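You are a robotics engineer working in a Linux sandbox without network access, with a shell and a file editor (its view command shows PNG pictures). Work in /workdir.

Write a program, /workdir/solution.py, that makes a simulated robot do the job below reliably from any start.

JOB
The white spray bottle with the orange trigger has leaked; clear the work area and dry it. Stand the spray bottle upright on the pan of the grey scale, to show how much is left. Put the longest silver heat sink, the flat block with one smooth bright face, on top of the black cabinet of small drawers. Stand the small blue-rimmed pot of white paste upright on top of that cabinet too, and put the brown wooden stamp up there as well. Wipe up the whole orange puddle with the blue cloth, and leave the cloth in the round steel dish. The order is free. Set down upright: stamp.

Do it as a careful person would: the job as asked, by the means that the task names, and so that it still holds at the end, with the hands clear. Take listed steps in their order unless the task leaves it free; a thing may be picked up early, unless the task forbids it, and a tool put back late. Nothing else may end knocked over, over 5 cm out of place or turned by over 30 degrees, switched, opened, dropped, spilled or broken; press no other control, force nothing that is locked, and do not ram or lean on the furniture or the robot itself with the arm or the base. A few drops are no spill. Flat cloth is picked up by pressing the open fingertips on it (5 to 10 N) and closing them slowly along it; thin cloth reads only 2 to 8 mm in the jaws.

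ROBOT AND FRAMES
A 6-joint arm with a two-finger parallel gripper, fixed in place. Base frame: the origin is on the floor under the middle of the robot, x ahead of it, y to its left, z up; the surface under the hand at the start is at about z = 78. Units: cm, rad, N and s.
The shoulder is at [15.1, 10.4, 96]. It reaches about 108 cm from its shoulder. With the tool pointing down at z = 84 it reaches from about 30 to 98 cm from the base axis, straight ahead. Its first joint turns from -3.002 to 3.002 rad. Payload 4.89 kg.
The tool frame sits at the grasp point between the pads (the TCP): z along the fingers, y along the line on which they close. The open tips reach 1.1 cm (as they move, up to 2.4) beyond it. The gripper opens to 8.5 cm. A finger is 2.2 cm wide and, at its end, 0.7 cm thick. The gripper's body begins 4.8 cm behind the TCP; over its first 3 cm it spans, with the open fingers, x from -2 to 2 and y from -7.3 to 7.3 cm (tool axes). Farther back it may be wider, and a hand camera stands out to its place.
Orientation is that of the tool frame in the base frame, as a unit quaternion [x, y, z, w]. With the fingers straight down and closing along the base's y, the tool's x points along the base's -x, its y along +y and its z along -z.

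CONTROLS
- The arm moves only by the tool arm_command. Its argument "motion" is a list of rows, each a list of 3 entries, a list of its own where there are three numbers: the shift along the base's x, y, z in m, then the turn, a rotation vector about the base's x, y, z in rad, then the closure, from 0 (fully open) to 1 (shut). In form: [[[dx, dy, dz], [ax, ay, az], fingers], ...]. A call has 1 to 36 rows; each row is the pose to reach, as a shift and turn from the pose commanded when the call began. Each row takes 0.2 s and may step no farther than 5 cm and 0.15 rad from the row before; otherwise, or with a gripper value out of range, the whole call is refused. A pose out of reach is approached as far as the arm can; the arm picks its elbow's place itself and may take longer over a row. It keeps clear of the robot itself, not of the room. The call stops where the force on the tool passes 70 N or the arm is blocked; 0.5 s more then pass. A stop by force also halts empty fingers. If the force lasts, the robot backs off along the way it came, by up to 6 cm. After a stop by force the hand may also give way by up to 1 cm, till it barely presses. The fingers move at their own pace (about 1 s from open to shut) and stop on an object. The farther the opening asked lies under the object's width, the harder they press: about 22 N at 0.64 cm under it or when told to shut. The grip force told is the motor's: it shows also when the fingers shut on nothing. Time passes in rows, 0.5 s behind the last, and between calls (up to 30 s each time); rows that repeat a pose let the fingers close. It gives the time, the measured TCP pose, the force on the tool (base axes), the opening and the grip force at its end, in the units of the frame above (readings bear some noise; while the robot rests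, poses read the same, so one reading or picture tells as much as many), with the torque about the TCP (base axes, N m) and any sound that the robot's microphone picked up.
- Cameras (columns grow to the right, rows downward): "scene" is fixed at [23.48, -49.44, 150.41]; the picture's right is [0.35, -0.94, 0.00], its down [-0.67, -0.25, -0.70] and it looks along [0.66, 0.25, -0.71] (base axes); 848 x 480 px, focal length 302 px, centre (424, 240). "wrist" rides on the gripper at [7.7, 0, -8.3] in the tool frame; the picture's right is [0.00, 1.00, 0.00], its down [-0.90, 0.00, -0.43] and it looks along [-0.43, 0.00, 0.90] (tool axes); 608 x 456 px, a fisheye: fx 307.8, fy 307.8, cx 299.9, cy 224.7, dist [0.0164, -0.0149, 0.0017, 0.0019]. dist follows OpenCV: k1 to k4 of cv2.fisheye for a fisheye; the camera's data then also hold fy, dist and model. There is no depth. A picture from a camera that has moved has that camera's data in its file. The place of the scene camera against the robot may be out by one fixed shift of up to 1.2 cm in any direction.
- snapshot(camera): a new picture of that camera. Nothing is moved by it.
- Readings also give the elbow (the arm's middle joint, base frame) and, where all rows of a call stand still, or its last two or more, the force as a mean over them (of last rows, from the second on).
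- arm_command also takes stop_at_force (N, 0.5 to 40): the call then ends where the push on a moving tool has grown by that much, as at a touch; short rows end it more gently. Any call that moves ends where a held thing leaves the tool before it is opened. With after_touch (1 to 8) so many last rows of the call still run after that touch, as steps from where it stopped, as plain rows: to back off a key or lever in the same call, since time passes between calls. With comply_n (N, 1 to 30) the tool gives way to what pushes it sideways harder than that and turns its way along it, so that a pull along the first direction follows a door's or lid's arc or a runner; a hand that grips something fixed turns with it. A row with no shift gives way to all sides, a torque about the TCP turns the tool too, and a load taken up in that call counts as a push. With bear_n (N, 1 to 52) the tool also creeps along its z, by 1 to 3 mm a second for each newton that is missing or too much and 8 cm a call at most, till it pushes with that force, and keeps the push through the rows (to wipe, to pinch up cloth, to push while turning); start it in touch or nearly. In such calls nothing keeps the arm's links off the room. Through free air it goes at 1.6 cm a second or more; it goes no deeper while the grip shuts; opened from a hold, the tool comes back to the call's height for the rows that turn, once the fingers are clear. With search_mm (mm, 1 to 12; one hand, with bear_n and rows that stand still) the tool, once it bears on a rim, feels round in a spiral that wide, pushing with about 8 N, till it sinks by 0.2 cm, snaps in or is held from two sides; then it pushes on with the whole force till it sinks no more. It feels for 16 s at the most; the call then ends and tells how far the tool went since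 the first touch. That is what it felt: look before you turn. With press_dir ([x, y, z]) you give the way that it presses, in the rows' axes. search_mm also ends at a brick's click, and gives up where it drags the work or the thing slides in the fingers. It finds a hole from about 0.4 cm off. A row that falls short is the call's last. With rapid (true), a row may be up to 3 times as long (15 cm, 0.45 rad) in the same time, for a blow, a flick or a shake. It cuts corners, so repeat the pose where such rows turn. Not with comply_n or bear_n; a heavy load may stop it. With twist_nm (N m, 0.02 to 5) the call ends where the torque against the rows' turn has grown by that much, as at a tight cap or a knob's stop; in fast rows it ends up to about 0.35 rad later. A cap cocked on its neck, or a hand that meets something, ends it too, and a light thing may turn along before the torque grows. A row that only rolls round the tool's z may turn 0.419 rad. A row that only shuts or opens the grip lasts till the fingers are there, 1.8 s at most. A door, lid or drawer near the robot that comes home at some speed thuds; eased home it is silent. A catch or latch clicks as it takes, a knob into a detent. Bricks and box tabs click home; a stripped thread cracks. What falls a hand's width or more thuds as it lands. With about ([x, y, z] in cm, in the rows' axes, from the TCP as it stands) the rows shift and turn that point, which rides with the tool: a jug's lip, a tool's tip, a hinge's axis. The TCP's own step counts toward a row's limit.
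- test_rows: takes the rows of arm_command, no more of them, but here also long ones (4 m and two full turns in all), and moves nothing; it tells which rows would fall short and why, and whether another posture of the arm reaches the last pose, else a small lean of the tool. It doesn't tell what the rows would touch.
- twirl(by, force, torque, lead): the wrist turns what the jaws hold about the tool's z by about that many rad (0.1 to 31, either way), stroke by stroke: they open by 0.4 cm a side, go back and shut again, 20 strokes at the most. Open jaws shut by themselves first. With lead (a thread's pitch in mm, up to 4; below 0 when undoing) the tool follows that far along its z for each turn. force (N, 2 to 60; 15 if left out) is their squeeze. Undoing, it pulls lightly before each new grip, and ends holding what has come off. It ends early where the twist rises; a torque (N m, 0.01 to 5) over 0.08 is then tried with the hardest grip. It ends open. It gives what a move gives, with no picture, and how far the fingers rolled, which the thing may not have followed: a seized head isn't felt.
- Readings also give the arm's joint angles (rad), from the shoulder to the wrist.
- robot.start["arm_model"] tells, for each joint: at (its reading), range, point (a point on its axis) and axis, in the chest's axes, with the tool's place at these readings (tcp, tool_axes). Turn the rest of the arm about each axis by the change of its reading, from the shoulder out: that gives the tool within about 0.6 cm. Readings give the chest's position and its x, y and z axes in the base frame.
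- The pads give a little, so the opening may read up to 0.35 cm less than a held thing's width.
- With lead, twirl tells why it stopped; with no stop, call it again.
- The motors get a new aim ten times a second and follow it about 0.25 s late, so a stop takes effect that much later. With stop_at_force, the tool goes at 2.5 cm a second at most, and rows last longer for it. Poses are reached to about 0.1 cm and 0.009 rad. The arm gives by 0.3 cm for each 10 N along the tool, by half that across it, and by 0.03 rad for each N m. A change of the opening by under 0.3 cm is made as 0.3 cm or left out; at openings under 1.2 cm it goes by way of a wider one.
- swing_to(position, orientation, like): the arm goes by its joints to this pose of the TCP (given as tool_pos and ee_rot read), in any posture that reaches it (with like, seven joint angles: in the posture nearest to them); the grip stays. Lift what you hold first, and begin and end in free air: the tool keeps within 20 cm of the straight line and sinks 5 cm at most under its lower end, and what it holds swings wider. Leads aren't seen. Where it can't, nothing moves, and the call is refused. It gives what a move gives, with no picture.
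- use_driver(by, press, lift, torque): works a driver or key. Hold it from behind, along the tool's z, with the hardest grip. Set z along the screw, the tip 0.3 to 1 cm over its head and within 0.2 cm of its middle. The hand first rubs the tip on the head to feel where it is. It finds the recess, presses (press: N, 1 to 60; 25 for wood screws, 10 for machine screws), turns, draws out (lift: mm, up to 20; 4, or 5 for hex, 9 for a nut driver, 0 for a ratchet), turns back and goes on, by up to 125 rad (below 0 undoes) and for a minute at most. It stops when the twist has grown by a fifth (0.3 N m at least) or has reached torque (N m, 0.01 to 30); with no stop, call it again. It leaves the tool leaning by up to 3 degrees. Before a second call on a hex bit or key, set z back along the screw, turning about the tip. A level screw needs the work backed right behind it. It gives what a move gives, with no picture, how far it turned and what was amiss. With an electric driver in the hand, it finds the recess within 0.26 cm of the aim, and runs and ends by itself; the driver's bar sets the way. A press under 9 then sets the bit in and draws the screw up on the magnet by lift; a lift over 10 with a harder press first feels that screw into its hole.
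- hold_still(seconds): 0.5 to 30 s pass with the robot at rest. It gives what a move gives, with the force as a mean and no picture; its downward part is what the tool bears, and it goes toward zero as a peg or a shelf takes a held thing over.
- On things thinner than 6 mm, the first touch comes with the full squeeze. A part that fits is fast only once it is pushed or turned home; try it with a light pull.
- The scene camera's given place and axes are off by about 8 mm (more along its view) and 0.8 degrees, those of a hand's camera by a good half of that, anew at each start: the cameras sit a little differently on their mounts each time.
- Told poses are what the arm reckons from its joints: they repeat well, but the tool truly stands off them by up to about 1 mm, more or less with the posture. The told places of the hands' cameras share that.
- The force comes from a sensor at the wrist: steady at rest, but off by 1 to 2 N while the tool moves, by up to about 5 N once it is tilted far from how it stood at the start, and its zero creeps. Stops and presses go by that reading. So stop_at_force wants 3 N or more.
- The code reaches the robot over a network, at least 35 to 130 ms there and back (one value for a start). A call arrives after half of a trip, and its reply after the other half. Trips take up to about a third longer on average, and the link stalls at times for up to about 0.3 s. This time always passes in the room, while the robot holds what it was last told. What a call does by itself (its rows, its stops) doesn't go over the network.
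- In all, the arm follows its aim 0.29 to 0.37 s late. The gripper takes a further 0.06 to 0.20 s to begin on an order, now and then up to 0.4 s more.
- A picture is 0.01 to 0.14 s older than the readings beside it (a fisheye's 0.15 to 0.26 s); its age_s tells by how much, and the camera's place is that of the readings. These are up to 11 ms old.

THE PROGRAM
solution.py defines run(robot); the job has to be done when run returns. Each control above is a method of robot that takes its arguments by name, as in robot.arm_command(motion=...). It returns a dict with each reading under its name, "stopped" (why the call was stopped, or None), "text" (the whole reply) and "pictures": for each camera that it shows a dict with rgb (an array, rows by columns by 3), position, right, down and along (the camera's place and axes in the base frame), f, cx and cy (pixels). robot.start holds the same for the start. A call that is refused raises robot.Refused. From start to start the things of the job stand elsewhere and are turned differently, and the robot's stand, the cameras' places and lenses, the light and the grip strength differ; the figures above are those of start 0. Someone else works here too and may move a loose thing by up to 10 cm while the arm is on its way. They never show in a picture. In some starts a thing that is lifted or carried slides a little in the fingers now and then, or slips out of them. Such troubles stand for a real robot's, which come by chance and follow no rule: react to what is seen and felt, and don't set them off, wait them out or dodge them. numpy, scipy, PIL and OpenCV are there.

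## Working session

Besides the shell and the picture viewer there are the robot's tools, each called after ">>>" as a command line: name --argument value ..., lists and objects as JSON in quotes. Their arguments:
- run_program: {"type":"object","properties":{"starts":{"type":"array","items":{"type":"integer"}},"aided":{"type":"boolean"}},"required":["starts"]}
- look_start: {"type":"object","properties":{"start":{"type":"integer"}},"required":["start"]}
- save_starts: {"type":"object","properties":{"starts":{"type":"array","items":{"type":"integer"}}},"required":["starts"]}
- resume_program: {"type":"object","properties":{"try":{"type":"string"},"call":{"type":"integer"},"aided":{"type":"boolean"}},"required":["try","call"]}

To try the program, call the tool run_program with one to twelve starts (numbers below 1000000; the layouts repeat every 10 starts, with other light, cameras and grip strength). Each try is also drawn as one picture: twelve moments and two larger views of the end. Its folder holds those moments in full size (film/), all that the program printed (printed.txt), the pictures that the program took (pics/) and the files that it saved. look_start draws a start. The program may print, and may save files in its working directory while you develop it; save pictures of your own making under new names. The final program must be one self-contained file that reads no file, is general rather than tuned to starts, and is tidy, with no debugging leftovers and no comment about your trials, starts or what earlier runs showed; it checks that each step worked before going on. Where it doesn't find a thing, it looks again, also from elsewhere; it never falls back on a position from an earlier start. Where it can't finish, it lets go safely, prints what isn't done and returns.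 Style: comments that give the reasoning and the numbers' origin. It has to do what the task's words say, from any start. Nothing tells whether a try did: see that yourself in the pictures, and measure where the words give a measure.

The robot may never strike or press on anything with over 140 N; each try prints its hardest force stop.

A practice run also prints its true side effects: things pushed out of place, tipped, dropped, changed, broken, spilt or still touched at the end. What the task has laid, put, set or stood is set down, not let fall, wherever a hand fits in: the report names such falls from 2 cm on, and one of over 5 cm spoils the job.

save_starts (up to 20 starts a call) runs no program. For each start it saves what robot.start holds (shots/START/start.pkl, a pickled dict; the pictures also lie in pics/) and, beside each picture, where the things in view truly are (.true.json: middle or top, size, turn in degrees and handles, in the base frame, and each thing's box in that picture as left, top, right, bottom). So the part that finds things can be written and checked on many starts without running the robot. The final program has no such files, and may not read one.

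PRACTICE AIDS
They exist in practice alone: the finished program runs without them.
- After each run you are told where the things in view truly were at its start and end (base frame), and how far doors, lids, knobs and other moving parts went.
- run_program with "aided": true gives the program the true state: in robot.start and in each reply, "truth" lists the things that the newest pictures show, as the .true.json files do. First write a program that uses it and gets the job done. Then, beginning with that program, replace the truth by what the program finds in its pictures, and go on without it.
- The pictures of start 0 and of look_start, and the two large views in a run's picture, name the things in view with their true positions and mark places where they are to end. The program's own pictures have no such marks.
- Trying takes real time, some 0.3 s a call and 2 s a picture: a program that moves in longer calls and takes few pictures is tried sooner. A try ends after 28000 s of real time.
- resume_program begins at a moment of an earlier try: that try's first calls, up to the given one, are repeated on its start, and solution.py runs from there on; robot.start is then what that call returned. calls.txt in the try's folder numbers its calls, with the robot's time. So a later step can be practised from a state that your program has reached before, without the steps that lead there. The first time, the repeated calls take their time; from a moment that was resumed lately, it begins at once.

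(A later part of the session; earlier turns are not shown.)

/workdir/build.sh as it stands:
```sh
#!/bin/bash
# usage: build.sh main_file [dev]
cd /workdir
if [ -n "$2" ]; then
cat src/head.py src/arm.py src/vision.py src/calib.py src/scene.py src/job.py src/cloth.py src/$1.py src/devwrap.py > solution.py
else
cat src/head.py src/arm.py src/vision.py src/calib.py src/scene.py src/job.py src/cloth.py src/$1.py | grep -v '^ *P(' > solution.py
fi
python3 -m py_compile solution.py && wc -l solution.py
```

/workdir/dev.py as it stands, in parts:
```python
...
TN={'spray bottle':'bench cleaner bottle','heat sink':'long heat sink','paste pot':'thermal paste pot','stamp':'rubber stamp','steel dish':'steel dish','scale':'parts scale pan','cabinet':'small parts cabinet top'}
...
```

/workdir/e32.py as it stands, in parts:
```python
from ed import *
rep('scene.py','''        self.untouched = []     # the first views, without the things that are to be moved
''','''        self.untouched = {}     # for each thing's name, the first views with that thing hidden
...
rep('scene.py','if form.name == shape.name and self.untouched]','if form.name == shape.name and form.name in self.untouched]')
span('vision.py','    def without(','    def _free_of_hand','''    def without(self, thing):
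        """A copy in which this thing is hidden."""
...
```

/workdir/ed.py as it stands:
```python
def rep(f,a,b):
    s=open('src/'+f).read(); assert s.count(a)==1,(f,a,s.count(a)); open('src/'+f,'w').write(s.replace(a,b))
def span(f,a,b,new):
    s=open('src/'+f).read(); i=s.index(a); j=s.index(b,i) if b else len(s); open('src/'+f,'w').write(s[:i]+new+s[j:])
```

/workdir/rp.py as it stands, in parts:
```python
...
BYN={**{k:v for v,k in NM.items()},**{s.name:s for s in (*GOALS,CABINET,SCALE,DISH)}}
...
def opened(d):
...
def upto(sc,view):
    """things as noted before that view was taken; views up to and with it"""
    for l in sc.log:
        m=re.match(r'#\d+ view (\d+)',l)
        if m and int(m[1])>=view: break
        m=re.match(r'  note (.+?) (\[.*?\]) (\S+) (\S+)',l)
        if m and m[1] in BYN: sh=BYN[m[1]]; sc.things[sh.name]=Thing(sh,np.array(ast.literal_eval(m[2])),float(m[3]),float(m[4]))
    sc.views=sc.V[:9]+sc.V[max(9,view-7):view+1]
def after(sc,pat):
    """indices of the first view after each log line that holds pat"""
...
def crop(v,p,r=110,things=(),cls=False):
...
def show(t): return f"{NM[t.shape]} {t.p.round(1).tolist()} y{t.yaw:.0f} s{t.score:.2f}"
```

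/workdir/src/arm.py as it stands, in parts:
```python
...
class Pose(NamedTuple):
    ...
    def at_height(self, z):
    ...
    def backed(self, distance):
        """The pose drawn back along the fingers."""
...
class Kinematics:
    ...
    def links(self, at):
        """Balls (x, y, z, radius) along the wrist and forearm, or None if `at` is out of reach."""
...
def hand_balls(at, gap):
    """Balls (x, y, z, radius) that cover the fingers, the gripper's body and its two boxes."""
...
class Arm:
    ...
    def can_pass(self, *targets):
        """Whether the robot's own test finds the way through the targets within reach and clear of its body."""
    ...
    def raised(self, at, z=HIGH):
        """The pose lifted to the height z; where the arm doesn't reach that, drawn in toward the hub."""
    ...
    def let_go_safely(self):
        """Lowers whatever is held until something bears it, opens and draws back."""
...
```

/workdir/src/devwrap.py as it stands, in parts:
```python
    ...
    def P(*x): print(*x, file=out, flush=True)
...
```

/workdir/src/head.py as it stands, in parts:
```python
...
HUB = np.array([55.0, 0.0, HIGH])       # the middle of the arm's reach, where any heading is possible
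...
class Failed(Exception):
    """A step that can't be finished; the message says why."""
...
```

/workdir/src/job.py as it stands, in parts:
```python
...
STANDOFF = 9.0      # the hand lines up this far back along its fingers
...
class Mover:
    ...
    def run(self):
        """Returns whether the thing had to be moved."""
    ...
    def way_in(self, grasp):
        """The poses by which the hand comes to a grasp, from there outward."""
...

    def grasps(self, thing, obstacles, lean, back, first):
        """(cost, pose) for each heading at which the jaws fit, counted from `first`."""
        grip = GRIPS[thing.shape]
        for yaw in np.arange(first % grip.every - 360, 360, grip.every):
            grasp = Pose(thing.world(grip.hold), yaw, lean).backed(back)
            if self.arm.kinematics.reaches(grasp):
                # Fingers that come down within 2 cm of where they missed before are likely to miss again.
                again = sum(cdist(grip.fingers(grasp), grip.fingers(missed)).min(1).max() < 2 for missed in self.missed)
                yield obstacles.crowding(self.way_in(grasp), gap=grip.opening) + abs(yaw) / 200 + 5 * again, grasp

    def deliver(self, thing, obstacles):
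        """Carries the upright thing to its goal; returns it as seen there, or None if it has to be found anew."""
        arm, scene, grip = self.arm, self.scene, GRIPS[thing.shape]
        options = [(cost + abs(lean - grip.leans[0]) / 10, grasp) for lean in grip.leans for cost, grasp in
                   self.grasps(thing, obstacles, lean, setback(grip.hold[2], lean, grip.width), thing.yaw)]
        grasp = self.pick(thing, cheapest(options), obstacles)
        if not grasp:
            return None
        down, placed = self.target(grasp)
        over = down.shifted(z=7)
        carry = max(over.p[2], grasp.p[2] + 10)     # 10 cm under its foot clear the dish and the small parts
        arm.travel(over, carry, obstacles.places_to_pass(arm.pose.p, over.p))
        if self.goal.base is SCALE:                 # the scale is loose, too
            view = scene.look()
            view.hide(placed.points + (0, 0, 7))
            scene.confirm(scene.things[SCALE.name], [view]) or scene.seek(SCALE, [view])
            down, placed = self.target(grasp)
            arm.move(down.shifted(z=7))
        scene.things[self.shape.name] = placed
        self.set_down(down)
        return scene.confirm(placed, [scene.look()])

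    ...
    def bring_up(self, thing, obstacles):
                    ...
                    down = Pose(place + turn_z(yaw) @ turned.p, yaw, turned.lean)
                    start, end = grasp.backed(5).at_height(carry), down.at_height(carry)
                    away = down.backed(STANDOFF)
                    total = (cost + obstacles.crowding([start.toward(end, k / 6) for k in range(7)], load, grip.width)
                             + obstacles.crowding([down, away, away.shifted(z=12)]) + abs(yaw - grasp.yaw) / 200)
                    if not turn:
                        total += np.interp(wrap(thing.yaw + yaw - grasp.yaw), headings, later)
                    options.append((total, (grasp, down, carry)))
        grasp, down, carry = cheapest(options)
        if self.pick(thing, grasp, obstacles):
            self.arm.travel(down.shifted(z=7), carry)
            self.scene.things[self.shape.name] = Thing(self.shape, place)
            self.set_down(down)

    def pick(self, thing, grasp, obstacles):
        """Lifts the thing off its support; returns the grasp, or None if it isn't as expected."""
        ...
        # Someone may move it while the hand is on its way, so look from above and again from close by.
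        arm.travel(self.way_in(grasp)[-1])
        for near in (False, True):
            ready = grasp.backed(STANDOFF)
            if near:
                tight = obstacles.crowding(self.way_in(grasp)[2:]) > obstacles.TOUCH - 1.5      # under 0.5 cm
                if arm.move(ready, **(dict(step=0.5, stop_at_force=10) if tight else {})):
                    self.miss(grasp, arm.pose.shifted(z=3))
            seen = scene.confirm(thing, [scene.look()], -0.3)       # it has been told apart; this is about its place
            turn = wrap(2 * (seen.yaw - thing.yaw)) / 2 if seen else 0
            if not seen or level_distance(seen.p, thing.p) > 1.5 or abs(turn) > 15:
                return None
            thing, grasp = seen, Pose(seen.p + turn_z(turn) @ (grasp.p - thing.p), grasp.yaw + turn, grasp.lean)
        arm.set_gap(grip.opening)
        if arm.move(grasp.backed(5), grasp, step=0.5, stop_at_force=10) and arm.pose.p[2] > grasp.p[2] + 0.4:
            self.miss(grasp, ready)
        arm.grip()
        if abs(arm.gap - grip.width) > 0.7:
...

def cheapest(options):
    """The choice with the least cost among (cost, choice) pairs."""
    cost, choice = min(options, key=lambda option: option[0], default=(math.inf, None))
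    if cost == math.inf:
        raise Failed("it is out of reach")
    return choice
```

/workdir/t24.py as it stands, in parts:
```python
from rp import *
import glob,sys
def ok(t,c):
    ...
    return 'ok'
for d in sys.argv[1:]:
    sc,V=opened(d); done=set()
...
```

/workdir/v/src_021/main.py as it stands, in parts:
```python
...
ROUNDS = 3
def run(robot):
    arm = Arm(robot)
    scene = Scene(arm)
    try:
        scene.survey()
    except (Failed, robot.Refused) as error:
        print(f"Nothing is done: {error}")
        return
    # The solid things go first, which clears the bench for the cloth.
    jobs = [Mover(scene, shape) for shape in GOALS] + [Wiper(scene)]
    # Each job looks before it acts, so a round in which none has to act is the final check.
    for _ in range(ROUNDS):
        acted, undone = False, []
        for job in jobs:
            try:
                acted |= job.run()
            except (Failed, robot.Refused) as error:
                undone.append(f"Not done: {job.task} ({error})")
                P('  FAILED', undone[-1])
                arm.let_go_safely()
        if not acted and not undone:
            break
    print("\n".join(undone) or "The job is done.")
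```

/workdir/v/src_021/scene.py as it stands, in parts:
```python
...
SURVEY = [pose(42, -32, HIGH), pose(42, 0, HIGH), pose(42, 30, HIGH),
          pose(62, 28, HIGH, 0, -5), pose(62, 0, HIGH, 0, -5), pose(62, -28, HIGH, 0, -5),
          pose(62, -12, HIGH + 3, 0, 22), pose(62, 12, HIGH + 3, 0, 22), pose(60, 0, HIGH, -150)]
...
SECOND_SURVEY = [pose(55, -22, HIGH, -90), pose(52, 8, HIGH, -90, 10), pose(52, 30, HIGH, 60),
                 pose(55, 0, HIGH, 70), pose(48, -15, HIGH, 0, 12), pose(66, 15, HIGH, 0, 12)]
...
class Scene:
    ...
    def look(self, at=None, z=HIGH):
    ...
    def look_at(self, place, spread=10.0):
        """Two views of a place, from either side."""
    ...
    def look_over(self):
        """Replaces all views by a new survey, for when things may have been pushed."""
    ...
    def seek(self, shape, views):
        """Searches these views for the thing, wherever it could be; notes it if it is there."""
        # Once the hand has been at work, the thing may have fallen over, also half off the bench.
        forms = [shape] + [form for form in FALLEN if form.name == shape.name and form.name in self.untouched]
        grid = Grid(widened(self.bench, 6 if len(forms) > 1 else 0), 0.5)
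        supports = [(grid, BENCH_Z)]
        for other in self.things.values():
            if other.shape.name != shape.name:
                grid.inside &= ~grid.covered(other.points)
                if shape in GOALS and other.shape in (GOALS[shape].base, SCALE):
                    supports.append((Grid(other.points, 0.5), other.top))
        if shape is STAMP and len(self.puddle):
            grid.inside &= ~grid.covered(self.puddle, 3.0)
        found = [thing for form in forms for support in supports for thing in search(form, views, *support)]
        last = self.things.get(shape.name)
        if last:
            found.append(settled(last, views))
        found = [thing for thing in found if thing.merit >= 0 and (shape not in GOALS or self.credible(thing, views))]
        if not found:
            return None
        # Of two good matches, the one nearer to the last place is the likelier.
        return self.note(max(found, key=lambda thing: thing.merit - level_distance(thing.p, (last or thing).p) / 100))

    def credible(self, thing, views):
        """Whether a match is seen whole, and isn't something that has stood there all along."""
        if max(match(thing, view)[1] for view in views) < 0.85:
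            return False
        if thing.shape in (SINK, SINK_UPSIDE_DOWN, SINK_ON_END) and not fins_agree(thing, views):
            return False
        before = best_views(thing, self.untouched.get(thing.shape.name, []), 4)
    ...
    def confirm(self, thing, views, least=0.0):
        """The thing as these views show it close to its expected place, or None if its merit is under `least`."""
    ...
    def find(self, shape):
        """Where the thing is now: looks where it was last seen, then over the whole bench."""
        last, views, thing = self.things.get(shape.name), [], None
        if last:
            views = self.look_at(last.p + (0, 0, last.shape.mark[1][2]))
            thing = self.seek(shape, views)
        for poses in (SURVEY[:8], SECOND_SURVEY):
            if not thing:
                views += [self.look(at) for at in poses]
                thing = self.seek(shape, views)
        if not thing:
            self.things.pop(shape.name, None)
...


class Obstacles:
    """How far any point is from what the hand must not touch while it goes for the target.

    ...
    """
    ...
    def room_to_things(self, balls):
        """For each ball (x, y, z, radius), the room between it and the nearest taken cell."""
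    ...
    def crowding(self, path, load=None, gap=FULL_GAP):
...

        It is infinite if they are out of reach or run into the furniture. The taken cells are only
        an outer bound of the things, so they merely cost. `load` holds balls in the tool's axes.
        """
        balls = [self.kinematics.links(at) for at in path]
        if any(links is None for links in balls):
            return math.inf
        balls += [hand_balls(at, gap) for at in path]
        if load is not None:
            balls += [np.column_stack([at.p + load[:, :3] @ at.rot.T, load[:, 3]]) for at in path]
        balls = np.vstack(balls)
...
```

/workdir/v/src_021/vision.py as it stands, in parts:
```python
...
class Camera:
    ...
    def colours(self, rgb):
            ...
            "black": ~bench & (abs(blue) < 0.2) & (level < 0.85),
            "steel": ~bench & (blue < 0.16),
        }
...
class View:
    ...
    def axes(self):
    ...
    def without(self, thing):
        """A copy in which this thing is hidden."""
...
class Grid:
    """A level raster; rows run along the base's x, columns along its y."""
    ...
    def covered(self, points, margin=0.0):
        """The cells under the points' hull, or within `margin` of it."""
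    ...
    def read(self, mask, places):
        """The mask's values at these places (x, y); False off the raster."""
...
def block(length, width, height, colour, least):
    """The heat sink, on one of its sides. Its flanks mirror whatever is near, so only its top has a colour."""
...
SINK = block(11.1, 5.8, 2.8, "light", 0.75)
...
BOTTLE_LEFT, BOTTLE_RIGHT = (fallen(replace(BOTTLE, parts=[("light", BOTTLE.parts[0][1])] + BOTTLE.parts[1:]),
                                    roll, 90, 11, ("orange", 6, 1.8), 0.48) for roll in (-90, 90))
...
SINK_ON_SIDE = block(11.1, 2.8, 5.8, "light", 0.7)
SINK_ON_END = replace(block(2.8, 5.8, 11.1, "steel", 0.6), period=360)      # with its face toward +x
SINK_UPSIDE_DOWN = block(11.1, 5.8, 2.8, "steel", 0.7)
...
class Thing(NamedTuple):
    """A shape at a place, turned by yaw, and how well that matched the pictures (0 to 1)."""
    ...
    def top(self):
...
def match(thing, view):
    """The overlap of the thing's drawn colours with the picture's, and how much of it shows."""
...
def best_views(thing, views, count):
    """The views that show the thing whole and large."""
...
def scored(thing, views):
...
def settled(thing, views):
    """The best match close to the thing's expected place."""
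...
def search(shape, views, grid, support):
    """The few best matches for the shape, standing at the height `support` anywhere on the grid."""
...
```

```bash
cd /workdir && python3 - <<'E'
from ed import *
span('job.py','def cheapest(options):',None,'''def cheapest(options, feasible=lambda choice: True):
    """The feasible choice with the least cost among (cost, choice) pairs."""
    for cost, choice in sorted(options, key=lambda option: option[0]):
        if cost < math.inf and feasible(choice):
            return choice
    raise Failed("it is out of reach")


''')
rep('job.py','''    def grasps(self, thing, obstacles''','''    def feasible(self, grasp, down=None, carry=None):
        """Whether the arm gets to the grasp and, if given, on to where it sets the thing down and away again."""
        arm, (_, _, ready, *_, top) = self.arm, self.way_in(grasp)
        way = [arm.raised(arm.pose), top._replace(p=HUB), top, ready, grasp]
        if down is not None:
            away = down.backed(STANDOFF)
            way += [arm.raised(grasp.backed(5), carry), down.at_height(carry), down, away, arm.raised(away)]
        return arm.can_pass(*way)

    def grasps(self, thing, obstacles''')
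rep('job.py','self.pick(thing, cheapest(options), obstacles)','self.pick(thing, cheapest(options, self.feasible), obstacles)')
rep('job.py','grasp, down, carry = cheapest(options)','grasp, down, carry = cheapest(options, lambda plan: self.feasible(*plan))')
rep('job.py','''            seen = scene.confirm(thing, [scene.look()], -0.3)       # it has been told apart; this is about its place
''','''            views = best_views(thing, [scene.look()], 1)
            if not views:       # the hand hides it
                continue
            seen = scene.confirm(thing, views, -0.3)        # it has been told apart; this is about its place
''')
span('scene.py','        It is infinite if they are out of reach','        if load is not None:','''        It is infinite if they are out of reach or run into the furniture. The taken cells are only
        an outer bound of the things, so they merely cost where the hand can feel its way; the arm's
        links can't. `load` holds balls in the tool's axes.
        """
        balls = [self.kinematics.links(at) for at in path]
        if any(links is None for links in balls) or self.room_to_things(np.vstack(balls)).min() < -1:
            return math.inf
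        balls += [hand_balls(at, gap) for at in path]
''')
span('main.py','    # Each job looks before',None,'''    undone = {}
    # Each job looks before it acts, so a round in which none has to act is the final check.
    for _ in range(ROUNDS):
        acted = False
        for job in jobs:
            try:
                if undone.pop(job, None):       # whatever went wrong may have moved things
                    scene.look_over()
                acted |= job.run()
            except (Failed, robot.Refused) as error:
                undone[job] = f"Not done: {job.task} ({error})"
                P('  FAILED', undone[job])
                arm.let_go_safely()
        if not acted and not undone:
            break
    print("\\n".join(undone.values()) or "The job is done.")
''')
E
tail -12 src/job.py; grep -n "SINK_ON_END" runs/021_start40/log.txt | head; grep -n "DROP\|TRUE long\|FAILED" runs/021_start40/log.txt | cut -c1-170
```

```text
        arm.set_gap(FULL_GAP)
        arm.move(arm.pose.backed(STANDOFF), step=2)


def cheapest(options, feasible=lambda choice: True):
    """The feasible choice with the least cost among (cost, choice) pairs."""
    for cost, choice in sorted(options, key=lambda option: option[0]):
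        if cost < math.inf and feasible(choice):
            return choice
    raise Failed("it is out of reach")


455:  note SINK_ON_END [34.8, 4.1, 78.0] -180 0.68
48:  DROP spray bottle [48.9, -4.6, 109.2]
87:  DROP spray bottle [50.2, -18.3, 109.2]
157:  DROP paste pot [68.4, 13.1, 117.5]
196:  DROP paste pot [64.1, 16.5, 97.6]
261:  DROP stamp [72.1, 38.3, 120.5]
357:  DROP stamp [61.7, 9.6, 108.6]
411:  FAILED stamp the stamp can't be found
429:  DROP heat sink [64.3, 3.5, 117.7]
434:  TRUE long heat sink [61.3, -5.5, 79.4] -> [76.7, 5.2, 83.5] yaw -55.0 tilt 90 
602:  FAILED heat sink 12 attempts didn't get it there
832:  FAILED heat sink 12 attempts didn't get it there
```

```bash
cd /workdir && sed -n '425,475p' runs/021_start40/log.txt | grep -v "travel<look" | cut -c1-150; cat > t30.py <<'E'
# candidates of the survey-wide search after each drop in stress runs with look_over
from rp import *
exec(open('t24.py').read().split('for d in sys.argv')[0].split('import glob,sys')[1])
for d in sys.argv[1:]:
    d,*only=d.split(':'); sc,V=opened(d); sc.untouched={n:[v.without(t) for v in V[:11]] for n,t in sc.things.items()}
    for l0,l in enumerate(sc.log):
        if 'DROP' not in l: continue
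        name=re.match(r'  DROP (.*?) [\[P]',l)[1]; sh=BYN[name]
        ks=[int(re.match(r'#\d+ view (\d+)',x)[1]) for x in sc.log[l0:] if ' view ' in x][:9]
        if len(ks)<9 or ks[-1]>=len(V) or only and str(ks[0]) not in only: continue
        upto(sc,ks[0]); views=V[ks[0]:ks[-1]+1]; sc.views=views
        p=ast.literal_eval(l[l.index('['):]); sc.things[name]=sc.things[name]._replace(p=np.append(p[:2],78))
        C=[]; cr=sc.credible
        def spy(t,v): r=cr(t,v); C.append((t,r)); return r
        sc.credible=spy; t=sc.seek(sh,views); sc.credible=cr; c=views[-1].T[TN[name]]; r=ok(t,c) if t else 'NONE'
        if r!='ok' or c['tilt']>20 or only:
            print(d[4:],ks[0],r,name,'at',np.round(p),'true',c['centre'],c['tilt'],'->',show(t) if t else '')
            if r not in('ok','form') or only:
                for x,k in sorted(C,key=lambda x:-x[0].merit)[:5]: print('      ',show(x),f'm{x.merit:.2f}',k,f"before {scored(x,best_views(x,sc.untouched[name],4)).score:.2f} shows {max(match(x,v)[1] for v in views):.2f}")
        V.c={k:v for k,v in V.c.items() if k<11}
E
(python3 t30.py 021_start40 021_start41 021_start42 021_start43 021_start44 > v/t30a.txt 2>&1 & python3 t30.py 021_start45 021_start46 021_start47 021_start48 021_start49 > v/t30b.txt 2>&1; wait); cat v/t30a.txt v/t30b.txt
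```

```text
  note SINK [61.4, -5.6, 78.0] -5 0.99
#465 718s pick<deliver [60.9, -5.5, 80.7] Fz 0.7 gap 8.53  
#466 720s grip<pick<deliver [60.9, -5.5, 80.6] Fz 0.6 gap 5.81  
#467 722s pick<deliver [59.1, -5.3, 85.8] Fz -2.6 gap 5.81  
  DROP heat sink [64.3, 3.5, 117.7]
#468 725s travel<deliver [67.8, 9.5, 117.6] Fz 0.7 gap 7.37  ['heard: thud']
#469 726s set_gap [67.8, 9.4, 117.6] Fz 0.6 gap 8.53  
#472 view 132 look_over
  TRUE long heat sink [61.3, -5.5, 79.4] -> [76.7, 5.2, 83.5] yaw -55.0 tilt 90 
#475 view 133 look_over
#478 view 134 look_over
#481 view 135 look_over
#484 view 136 look_over
#487 view 137 look_over
#490 view 138 look_over
#493 view 139 look_over
#496 view 140 look_over
#499 view 141 look_at<find
#502 view 142 look_at<find
  note SINK_ON_END [34.8, 4.1, 78.0] -180 0.68
#505 view 143 look_at<find
#508 view 144 look_at<find
  note SINK_UPSIDE_DOWN [30.8, 3.0, 78.0] -90 0.72
#509 793s travel<pick<bring_up [30.8, 7.9, 123.0] Fz -0.4 gap 8.53  
#511 view 145 pick<bring_up
  confirm heat sink 0.18 REJECTED
#514 view 146 look_at<find
#517 view 147 look_at<find
  note SINK_UPSIDE_DOWN [29.3, 4.2, 78.0] -90 0.73
#520 view 148 look_at<find
#523 view 149 look_at<find
  note SINK_UPSIDE_DOWN [29.2, -1.7, 78.0] -90 0.7
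#524 821s travel<pick<bring_up [29.2, -6.5, 123.0] Fz 0.0 gap 8.53  
#526 view 150 pick<bring_up
start40 78 ok stamp at [ 72.  38. 120.] true [74.6, 26.2, 80.1] 106 -> STAMP_ON_EDGE [74.7, 25.8, 78.0] y92 s0.79
start40 103 NONE stamp at [ 62.  10. 109.] true [49.1, 0.9, 79.3] 91 -> 
start40 132 NONE heat sink at [ 64.   4. 118.] true [76.7, 5.2, 83.5] 90 -> 
       SINK_ON_SIDE [72.3, -8.6, 78.0] y-94 s0.73 m0.09 False before 0.71 shows 1.00
       SINK_ON_SIDE [72.3, -8.6, 78.0] y-94 s0.73 m0.09 False before 0.71 shows 1.00
       SINK_ON_SIDE [71.9, -1.7, 78.0] y-79 s0.72 m0.06 False before 0.72 shows 1.00
start41 60 WRONG paste pot at [ 76.  14. 118.] true [78.1, 17.9, 79.7] 0 -> POT_UPSIDE_DOWN [76.3, 26.9, 78.0] y0 s0.96
       POT_UPSIDE_DOWN [76.3, 26.9, 78.0] y0 s0.96 m0.87 True before 0.03 shows 1.00
start41 112 ok stamp at [ 72.  34. 101.] true [76.8, 30.3, 80.1] 106 -> STAMP_ON_EDGE [76.4, 30.5, 78.0] y-17 s0.80
start41 167 ok stamp at [ 89.  15. 120.] true [70.0, 20.2, 80.1] 106 -> STAMP_ON_EDGE [69.8, 20.0, 78.0] y51 s0.86
start41 247 ok heat sink at [ 53. -14. 114.] true [52.2, -14.9, 80.9] 90 -> SINK_ON_SIDE [52.2, -14.9, 78.0] y-21 s0.96
start42 15 NONE spray bottle at [ 34. -19. 109.] true [0.7, -16.2, 14.7] 38 -> 
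start42 80 ok stamp at [ 65.  24. 120.] true [68.6, 17.7, 79.3] 91 -> STAMP_FLAT [68.1, 17.5, 78.0] y17 s0.68
start42 105 ok stamp at [ 55.   7. 120.] true [66.4, 8.7, 79.3] 91 -> STAMP_FLAT [66.9, 8.7, 78.0] y-180 s0.90
start42 129 FORM heat sink at [ 46. -17. 118.] true [48.4, -17.3, 79.4] 0 -> SINK_UPSIDE_DOWN [45.8, -17.0, 78.0] y37 s0.97
       SINK_UPSIDE_DOWN [45.8, -17.0, 78.0] y37 s0.97 m0.89 True before 0.03 shows 1.00
       SINK [45.8, -17.0, 78.0] y38 s0.95 m0.81 False before 0.03 shows 1.00
       SINK [45.8, -17.0, 78.0] y38 s0.95 m0.80 False before 0.03 shows 1.00
       SINK_ON_SIDE [62.2, -13.6, 78.0] y-94 s0.72 m0.08 False before 0.72 shows 1.00
       SINK_ON_SIDE [62.3, -13.6, 78.0] y-93 s0.72 m0.08 False before 0.72 shows 1.00
start43 28 ok spray bottle at [ 68. -34. 109.] true [65.6, -16.8, 80.2] 95 -> BOTTLE_LEFT [66.3, -16.8, 78.0] y98 s0.65
start43 134 ok stamp at [ 82.  12. 120.] true [81.9, -9.2, 81.1] 47 -> STAMP_FLAT [82.4, -9.3, 78.0] y-40 s0.58
start43 164 NONE heat sink at [ 44.  -4. 118.] true [40.6, -7.6, 79.4] 0 -> 
       SINK [49.6, -2.5, 78.0] y-63 s0.95 m0.80 False before 0.06 shows 1.00
       SINK [49.5, -2.6, 78.0] y-62 s0.95 m0.80 False before 0.06 shows 1.00
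start44 15 ok spray bottle at [ 70. -33. 109.] true [75.9, -23.3, 81.4] 86 -> BOTTLE_LEFT [76.8, -25.5, 78.0] y-1 s0.61
start44 108 NONE stamp at [ 79.  20. 120.] true [95.3, 30.1, 79.3] 91 -> 
start44 193 ok heat sink at [ 58.  -2. 118.] true [54.4, 1.1, 80.9] 90 -> SINK_ON_SIDE [54.4, 1.1, 78.0] y51 s0.94
start45 28 ok spray bottle at [ 65. -37. 111.] true [69.3, -23.3, 83.6] 97 -> BOTTLE_LEFT [70.5, -23.2, 78.0] y94 s0.49
start45 121 ok stamp at [ 72.  29. 116.] true [82.5, 27.6, 79.3] 91 -> STAMP_FLAT [82.9, 27.3, 78.0] y152 s0.86
start45 140 ok stamp at [ 70.  13. 112.] true [78.0, 3.6, 80.1] 106 -> STAMP_ON_EDGE [78.1, 3.2, 78.0] y129 s0.89
start45 177 ok heat sink at [ 62.  -9. 107.] true [64.0, -9.3, 80.9] 90 -> SINK_ON_SIDE [63.9, -9.4, 78.0] y76 s0.98
start46 28 ok spray bottle at [ 68. -30. 109.] true [66.7, -14.0, 81.8] 83 -> BOTTLE_RIGHT [65.7, -14.4, 78.0] y113 s0.73
start46 90 ok stamp at [ 71.  34. 108.] true [86.6, 34.2, 79.3] 91 -> STAMP_FLAT [86.5, 33.7, 78.0] y162 s0.66
start46 135 ok heat sink at [ 63.  -2. 118.] true [65.2, -2.4, 79.4] 180 -> SINK_UPSIDE_DOWN [65.0, -2.4, 78.0] y54 s0.90
start47 15 ok spray bottle at [ 42.  -5. 109.] true [33.7, 6.8, 80.3] 95 -> BOTTLE_LEFT [34.4, 7.6, 78.0] y137 s0.57
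start47 105 NONE stamp at [ 66.  25. 120.] true [87.6, 27.1, 80.1] 106 -> 
start47 147 ok heat sink at [ 40. -22. 106.] true [40.0, -19.6, 80.9] 90 -> SINK_ON_SIDE [40.0, -19.7, 78.0] y-26 s0.85
start48 47 ok paste pot at [ 74.   2. 118.] true [67.4, 15.7, 81.2] 90 -> POT_ON_SIDE [67.4, 15.8, 78.0] y65 s0.78
start48 84 ok stamp at [ 68.  38. 120.] true [55.0, 31.0, 79.7] 91 -> STAMP_FLAT [54.8, 30.7, 78.0] y76 s0.76
start48 103 ok stamp at [ 54.  14. 109.] true [59.3, 18.0, 79.3] 91 -> STAMP_FLAT [58.8, 18.1, 78.0] y-14 s0.87
start49 15 ok spray bottle at [ 52. -26. 109.] true [50.7, -35.0, 83.2] 76 -> BOTTLE_RIGHT [52.0, -36.2, 78.0] y-86 s0.55
```

```bash
cd /workdir && for x in 41:paste 42:heat 43:heat; do s=${x%:*}; n=${x#*:}; echo == $x; grep -v "travel<look\| view \|set_down\|set_gap\|confirm" runs/021_start$s/log.txt | awk "/DROP $n/{f=1} f" | cut -c1-130 | head -32; done
```

```text
== 41:paste
  DROP paste pot [76.2, 14.3, 117.5]
#208 339s travel<deliver [76.8, 6.7, 117.7] Fz 0.0 gap 7.96  ['heard: thud']
  note POT_UPSIDE_DOWN [76.3, 26.9, 78.0] 0 0.96
  note POT_UPSIDE_DOWN [76.4, 26.9, 78.0] 0 0.95
  note POT_UPSIDE_DOWN [76.4, 26.9, 78.0] 0 0.96
#249 404s travel<pick<bring_up [71.3, 21.9, 123.0] Fz 0.5 gap 8.51  
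  note POT_UPSIDE_DOWN [76.5, 26.9, 78.0] 0 0.95
#252 408s pick<bring_up [71.4, 21.9, 86.8] Fz 1.0 gap 8.51  
  note POT_UPSIDE_DOWN [76.5, 26.8, 78.0] 0 0.93
#255 414s pick<bring_up [75.9, 26.2, 80.5] Fz 1.0 gap 8.51  
#256 416s grip<pick<bring_up [75.9, 26.2, 80.5] Fz 1.1 gap 6.33  
#257 418s pick<bring_up [73.4, 23.8, 84.5] Fz -1.5 gap 6.33  
#258 422s travel<bring_up [66.6, 11.2, 89.0] Fz -1.5 gap 6.33  
  TRUE thermal paste pot [78.1, 17.9, 79.7] -> [66.2, 10.4, 81.2] yaw 180.0 tilt 90 
  note POT_ON_SIDE [66.3, 10.4, 78.0] -91 0.7
  note POT_ON_SIDE [66.3, 10.5, 78.0] -88 0.68
#275 458s travel<pick<bring_up [66.5, 3.3, 123.0] Fz 1.2 gap 8.47  
  note POT_ON_SIDE [66.1, 10.5, 78.0] -91 0.65
#278 461s pick<bring_up [66.0, 3.3, 87.9] Fz 1.3 gap 8.47  
  note POT_ON_SIDE [66.3, 10.5, 78.0] -90 0.72
#281 467s pick<bring_up [66.3, 9.7, 81.6] Fz 0.9 gap 8.47  
#282 469s grip<pick<bring_up [66.3, 9.7, 81.6] Fz 0.7 gap 6.4  
#283 472s pick<bring_up [66.3, 6.1, 85.7] Fz 0.9 gap 5.0 STOP stopped in row 6: the held thing left the tool; the commanded pose i
  TRUE thermal paste pot [66.2, 10.4, 81.2] -> [67.2, 12.9, 79.7] yaw 159.0 tilt 0 
  note POT [67.1, 13.0, 78.0] 0 0.77
  note POT [67.1, 13.0, 78.0] 0 0.76
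#318 527s travel<pick<deliver [63.5, 13.0, 123.0] Fz -0.3 gap 8.47  
  note POT [67.2, 13.1, 78.0] 0 0.81
#321 530s pick<deliver [63.5, 13.0, 88.9] Fz -0.1 gap 8.47  
  note POT [67.2, 13.1, 78.0] 0 0.82
#324 536s pick<deliver [66.9, 13.0, 80.5] Fz -0.5 gap 8.47  
#325 538s grip<pick<deliver [66.9, 13.0, 80.6] Fz -0.3 gap 6.33  
== 42:heat
  DROP heat sink [46.4, -16.6, 117.7]
#462 750s travel<deliver [49.3, -9.9, 117.7] Fz 0.8 gap 7.36  ['heard: thud']
  note SINK_UPSIDE_DOWN [45.8, -17.0, 78.0] 37 0.97
  note SINK_UPSIDE_DOWN [45.9, -17.0, 78.0] 38 0.96
  note SINK_UPSIDE_DOWN [45.9, -17.0, 78.0] 38 0.96
#503 812s travel<pick<bring_up [51.2, -12.8, 123.0] Fz -2.4 gap 8.51  
  note SINK_UPSIDE_DOWN [45.8, -17.0, 78.0] 38 0.96
#506 815s pick<bring_up [51.2, -12.8, 87.6] Fz -1.9 gap 8.51  
  note SINK_UPSIDE_DOWN [45.8, -16.9, 78.0] 38 0.98
#509 821s pick<bring_up [46.7, -16.2, 80.6] Fz -1.6 gap 8.51  
#510 823s grip<pick<bring_up [46.8, -16.2, 80.6] Fz -0.9 gap 5.8  
#511 825s pick<bring_up [49.1, -14.3, 84.9] Fz -5.3 gap 5.8  
#512 830s travel<bring_up [49.5, -8.9, 91.6] Fz -0.3 gap 5.8  
  TRUE long heat sink [48.4, -17.3, 79.4] -> [50.6, -8.3, 83.5] yaw 30.0 tilt 90 
  note SINK_ON_END [50.7, -8.3, 78.0] 29 0.97
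  note SINK_ON_END [50.7, -8.4, 78.0] 29 0.96
#529 865s travel<pick<bring_up [55.2, -5.8, 123.0] Fz -1.8 gap 8.51  
  note SINK_ON_END [50.7, -8.4, 78.0] 32 0.97
#532 868s pick<bring_up [55.0, -5.7, 94.7] Fz -1.4 gap 8.51  
  note SINK_ON_END [50.6, -8.4, 78.0] 32 0.74
#535 874s pick<bring_up [51.4, -7.9, 86.8] Fz -1.0 gap 8.51  
#536 876s grip<pick<bring_up [51.4, -7.9, 86.9] Fz -1.4 gap 5.83  
#537 878s pick<bring_up [53.4, -6.6, 91.7] Fz -4.7 gap 5.83  
#538 882s travel<bring_up [49.4, -7.5, 87.3] Fz -0.2 gap 5.83  
  TRUE long heat sink [50.6, -8.3, 83.5] -> [52.3, -5.8, 79.4] yaw 30.0 tilt 0 
  note SINK [52.4, -5.9, 78.0] 31 0.97
#549 908s travel<pick<deliver [49.1, -7.9, 123.0] Fz 1.2 gap 8.51  
  note SINK [52.4, -5.9, 78.0] 30 0.96
#552 912s pick<deliver [49.0, -7.8, 89.0] Fz 1.5 gap 8.51  
  note SINK [52.3, -5.7, 78.0] 30 0.99
#555 918s pick<deliver [51.9, -5.9, 80.6] Fz 1.8 gap 8.51  
#556 920s grip<pick<deliver [51.9, -5.9, 80.6] Fz 1.5 gap 5.8  
== 43:heat
  DROP heat sink [44.0, -4.5, 117.7]
#547 861s travel<deliver [51.6, -2.6, 117.7] Fz 0.4 gap 7.36  ['heard: thud']
#582 912s travel<find [42.0, -32.1, 123.0] Fz 0.3 gap 8.52  
#585 916s travel<find [42.0, 0.0, 122.9] Fz 0.5 gap 8.52  
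#588 920s travel<find [41.9, 30.1, 123.0] Fz 0.6 gap 8.52  
#591 922s travel<find [62.0, 27.9, 123.1] Fz 0.0 gap 8.52  
#594 926s travel<find [62.0, 0.0, 123.0] Fz 0.4 gap 8.52  
#597 930s travel<find [62.0, -28.1, 123.1] Fz -0.1 gap 8.52  
#600 933s travel<find [62.1, -12.0, 125.9] Fz 2.3 gap 8.52  
#603 936s travel<find [61.9, 12.0, 126.0] Fz 1.3 gap 8.52  
#606 943s travel<find [55.1, -22.0, 123.0] Fz 0.4 gap 8.52  
#609 947s travel<find [51.9, 8.0, 123.0] Fz 0.4 gap 8.52  
#612 953s travel<find [52.0, 30.1, 123.0] Fz 0.4 gap 8.52  
#615 957s travel<find [55.0, -0.1, 123.0] Fz -0.2 gap 8.52  
#618 960s travel<find [48.0, -15.0, 123.0] Fz 1.5 gap 8.52  
#621 964s travel<find [66.0, 15.1, 122.9] Fz 1.2 gap 8.52  
  FAILED heat sink the heat sink can't be found
#624 971s let_go_safely [65.0, 15.0, 127.9] Fz 1.3 gap 8.52  
  note BOTTLE_LEFT [66.3, -16.8, 78.0] 98 0.67
  note BOTTLE_LEFT [66.3, -17.0, 78.0] 98 0.66
#637 993s travel<pick<bring_up [66.1, -16.0, 123.1] Fz 1.1 gap 8.52  
  note BOTTLE_LEFT [66.4, -17.0, 78.0] 97 0.66
#640 997s pick<bring_up [66.3, -16.0, 88.4] Fz 1.3 gap 8.52  
  note BOTTLE_LEFT [66.4, -17.0, 78.0] 97 0.61
#643 1002s pick<bring_up [66.7, -18.4, 84.4] Fz 2.4 gap 8.52 STOP stopped in row 13: the force on the tool changed by as much as w
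#644 1003s miss<pick<bring_up [66.2, -16.0, 88.3] Fz 0.4 gap 8.52  
  note BOTTLE_LEFT [66.4, -16.8, 78.0] 97 0.65
  note BOTTLE_LEFT [66.2, -16.9, 78.0] 98 0.67
  note BOTTLE_LEFT [66.3, -16.9, 78.0] 98 0.66
#684 1065s travel<pick<bring_up [66.2, -15.9, 123.0] Fz 1.1 gap 8.52  
  note BOTTLE_LEFT [66.5, -17.0, 78.0] 98 0.65
#687 1069s pick<bring_up [66.3, -16.0, 88.3] Fz 1.2 gap 8.52  
```

```bash
cd /workdir && cat > t31.py <<'E'
from rp import *
ims=[]
for d,k,p,sh,yaw in (('021_start43',164,(49.6,-2.5,78),SINK_UPSIDE_DOWN,-63),('021_start40',132,(76.7,5.2,78),SINK_ON_END,-55),('021_start40',141,(33,4.1,78),SINK_ON_END,180)):
    sc,V=opened(d); vs=V[k:k+9] if k!=141 else V[141:145]; t=settled(Thing(sh,np.array(p,float),yaw),vs); print(show(t))
    for v in best_views(t,vs,2):
        ims.append(crop(v,t.p+(0,0,3),100,[t])); m=cv2.cvtColor(v.colour['steel']*255,cv2.COLOR_GRAY2RGB); o=v.rgb; v.rgb=m; ims.append(crop(v,t.p+(0,0,3),100,[t])); v.rgb=o
cv2.imwrite('v/a.png',np.vstack([np.hstack(ims[i:i+4]) for i in range(0,12,4)]))
E
python3 t31.py; grep -n "def draw" -A8 dev.py
```

```text
SINK_UPSIDE_DOWN [49.5, -2.5, 78.0] y-62 s0.77
SINK_ON_END [76.8, 5.2, 78.0] y-56 s0.65
SINK_ON_END [34.9, 4.1, 78.0] y180 s0.35
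30:def draw(v,things=()):
31-    im=v.rgb[...,::-1].copy()
32-    for t in things:
33-        for c,p in t.shape.parts: cv2.polylines(im,[cv2.convexHull(v.project(t.world(p)).round().astype(np.int32))],True,(0,0,255),1)
34-    return im
35-def classes(v):
36-    im=np.zeros_like(v.rgb)
37-    for n,c in [('bench',(60,60,0)),('teal',(60,110,0)),('black',(30,30,60)),('grey',(150,150,150)),('light',(255,255,255)),('blue',(255,120,0)),('cloth',(255,0,0)),('orange',(0,128,255)),('display',(0,255,0))]: im[v.colour[n]>0]=c
38-    im[v.free==0]=v.rgb[v.free==0][:,::-1]//2+np.array([60,0,60],np.uint8)
```

View /workdir/v/a.png

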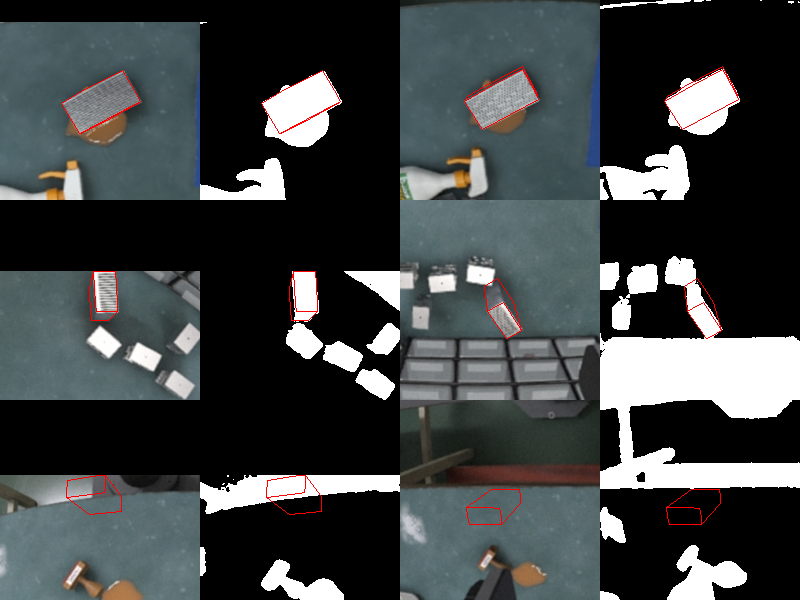

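```bash
cd /workdir && python3 - <<'E'
from ed import *
rep('vision.py','"steel": ~bench & (blue < 0.16),','"steel": ~bench & (blue < 0.16) & (warm < 0.33),')
rep('vision.py','''SINK_ON_END = replace(block(2.8, 5.8, 11.1, "steel", 0.6), period=360)      # with its face toward +x''','''# On its end, the sink has its face toward +x.
SINK_ON_END = replace(block(2.8, 5.8, 11.1, "steel", 0.6), period=360, mark=("pale", (0, 0, 11.1), 1.4))''')
rep('scene.py','''        # Once the hand has been at work, the thing may have fallen over, also half off the bench.
''','''        # Once the hand has been at work, the thing may have fallen over; the bottle even with its neck off the bench.
''')
rep('scene.py','6 if len(forms) > 1 else 0','6 if BOTTLE_LEFT in forms else 0')
span('scene.py','        last, views, thing = self.things.get(shape.name), [], None','class Obstacles','''        last = self.things.get(shape.name)
        views = self.look_at(last.p + (0, 0, last.shape.mark[1][2])) if last else []
        for poses in ((), SURVEY[:8], SECOND_SURVEY):
            views += [self.look(at) for at in poses]
            thing = views and self.seek(shape, views)
            if thing and thing.shape is not shape:      # it takes views from well aside to tell which way round it lies
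                views += self.look_at(thing.p, 20)
                thing = self.seek(shape, views[-4:])
            if thing:
                return thing
        self.things.pop(shape.name, None)
        raise Failed(f"the {shape.name} can't be found")


''')
E
python3 t30.py 021_start40:132 021_start43:164 & python3 - <<'E'
import sys; sys.argv=['x']
from rp import *
for d,k in (('021_start42',0),('021_start46',0)):
    sc,V=opened(d)
    for k in after(sc,'set_down<bring_up'):
        upto(sc,k); last=[l for l in sc.log if 'note SINK_ON_END' in l]
        if V[k].T[TN['heat sink']]['centre'][2]>83: 
            t=sc.seek(SINK,V[k:k+2]); print(d,k,V[k].T[TN['heat sink']]['centre'],show(t) if t else None)
E
wait
```

```text
021_start42 144 [50.6, -8.3, 83.5] SINK_ON_END [50.8, -8.3, 78.0] y30 s0.96
021_start46 150 [63.1, 1.6, 83.5] SINK_ON_END [62.8, 1.6, 78.0] y-91 s0.89
start40 132 NONE heat sink at [ 64.   4. 118.] true [76.7, 5.2, 83.5] 90 -> 
       SINK_ON_SIDE [72.3, -8.6, 78.0] y-94 s0.73 m0.09 False before 0.71 shows 1.00
       SINK_ON_SIDE [72.3, -8.6, 78.0] y-94 s0.73 m0.09 False before 0.71 shows 1.00
       SINK_ON_SIDE [71.9, -1.7, 78.0] y-79 s0.72 m0.06 False before 0.72 shows 1.00
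start43 164 WRONG heat sink at [ 44.  -4. 118.] true [40.6, -7.6, 79.4] 0 -> SINK_UPSIDE_DOWN [49.6, -2.5, 78.0] y-62 s0.92
       SINK [49.6, -2.5, 78.0] y-63 s0.95 m0.80 False before 0.06 shows 1.00
       SINK [49.5, -2.6, 78.0] y-62 s0.95 m0.80 False before 0.06 shows 1.00
       SINK_UPSIDE_DOWN [49.6, -2.5, 78.0] y-62 s0.92 m0.75 True before 0.12 shows 1.00
```

```bash
cd /workdir && python3 - <<'E'
import sys; sys.argv=['x']
from rp import *
sc,V=opened('021_start40'); upto(sc,132); views=V[132:141]; grid=Grid(sc.bench,.5)
for o in sc.things.values():
    if o.shape is not SINK: grid.inside&=~grid.covered(o.points)
shape=SINK_ON_END; colour,mark,radius=shape.mark
share,seen=grid.share(views,colour,78+mark[2]); share*=seen>=2; sigma=.6*radius/grid.cell
blob=cv2.GaussianBlur(share**2,(0,0),sigma)-.7*cv2.GaussianBlur(share**2,(0,0),2.5*sigma)
peaks=np.argwhere((blob==ndimage.maximum_filter(blob,int(3*sigma)|1))&(blob>.03))
for p in sorted(peaks,key=lambda p:-blob[tuple(p)])[:16]: print(grid.xy[tuple(p)],blob[tuple(p)].round(2))
print([show(t) for t in search(shape,views,grid,78)])
E
```

```text
[74.57  4.11] 0.5
[86.57 52.11] 0.49
[35.57 64.61] 0.49
[85.57 22.11] 0.49
[85.57 19.61] 0.48
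[94.57 64.11] 0.48
[85.57  3.61] 0.48
[85.57 -8.89] 0.47
[85.57  1.11] 0.47
[85.57 11.61] 0.47
[88.57 55.11] 0.46
[35.57 67.61] 0.46
[100.57 -25.89] 0.44
[100.07 -33.89] 0.44
[97.07 50.11] 0.44
[84.07 64.61] 0.43
['SINK_ON_END [76.6, 5.2, 78.0] y-54 s0.57', 'SINK_ON_END [39.8, 64.1, 78.0] y-120 s0.35', 'SINK_ON_END [80.8, 17.4, 78.0] y-9 s0.40', 'SINK_ON_END [37.3, 67.2, 78.0] y-153 s0.39', 'SINK_ON_END [76.6, 5.2, 78.0] y126 s0.57', 'SINK_ON_END [39.8, 64.1, 78.0] y60 s0.35']
```

```bash
cd /workdir && sed -i 's/block(2.8, 5.8, 11.1, "steel", 0.6)/block(2.8, 5.8, 11.1, "steel", 0.55)/' src/vision.py && ./build.sh main dev
```

```text
1581 solution.py
```

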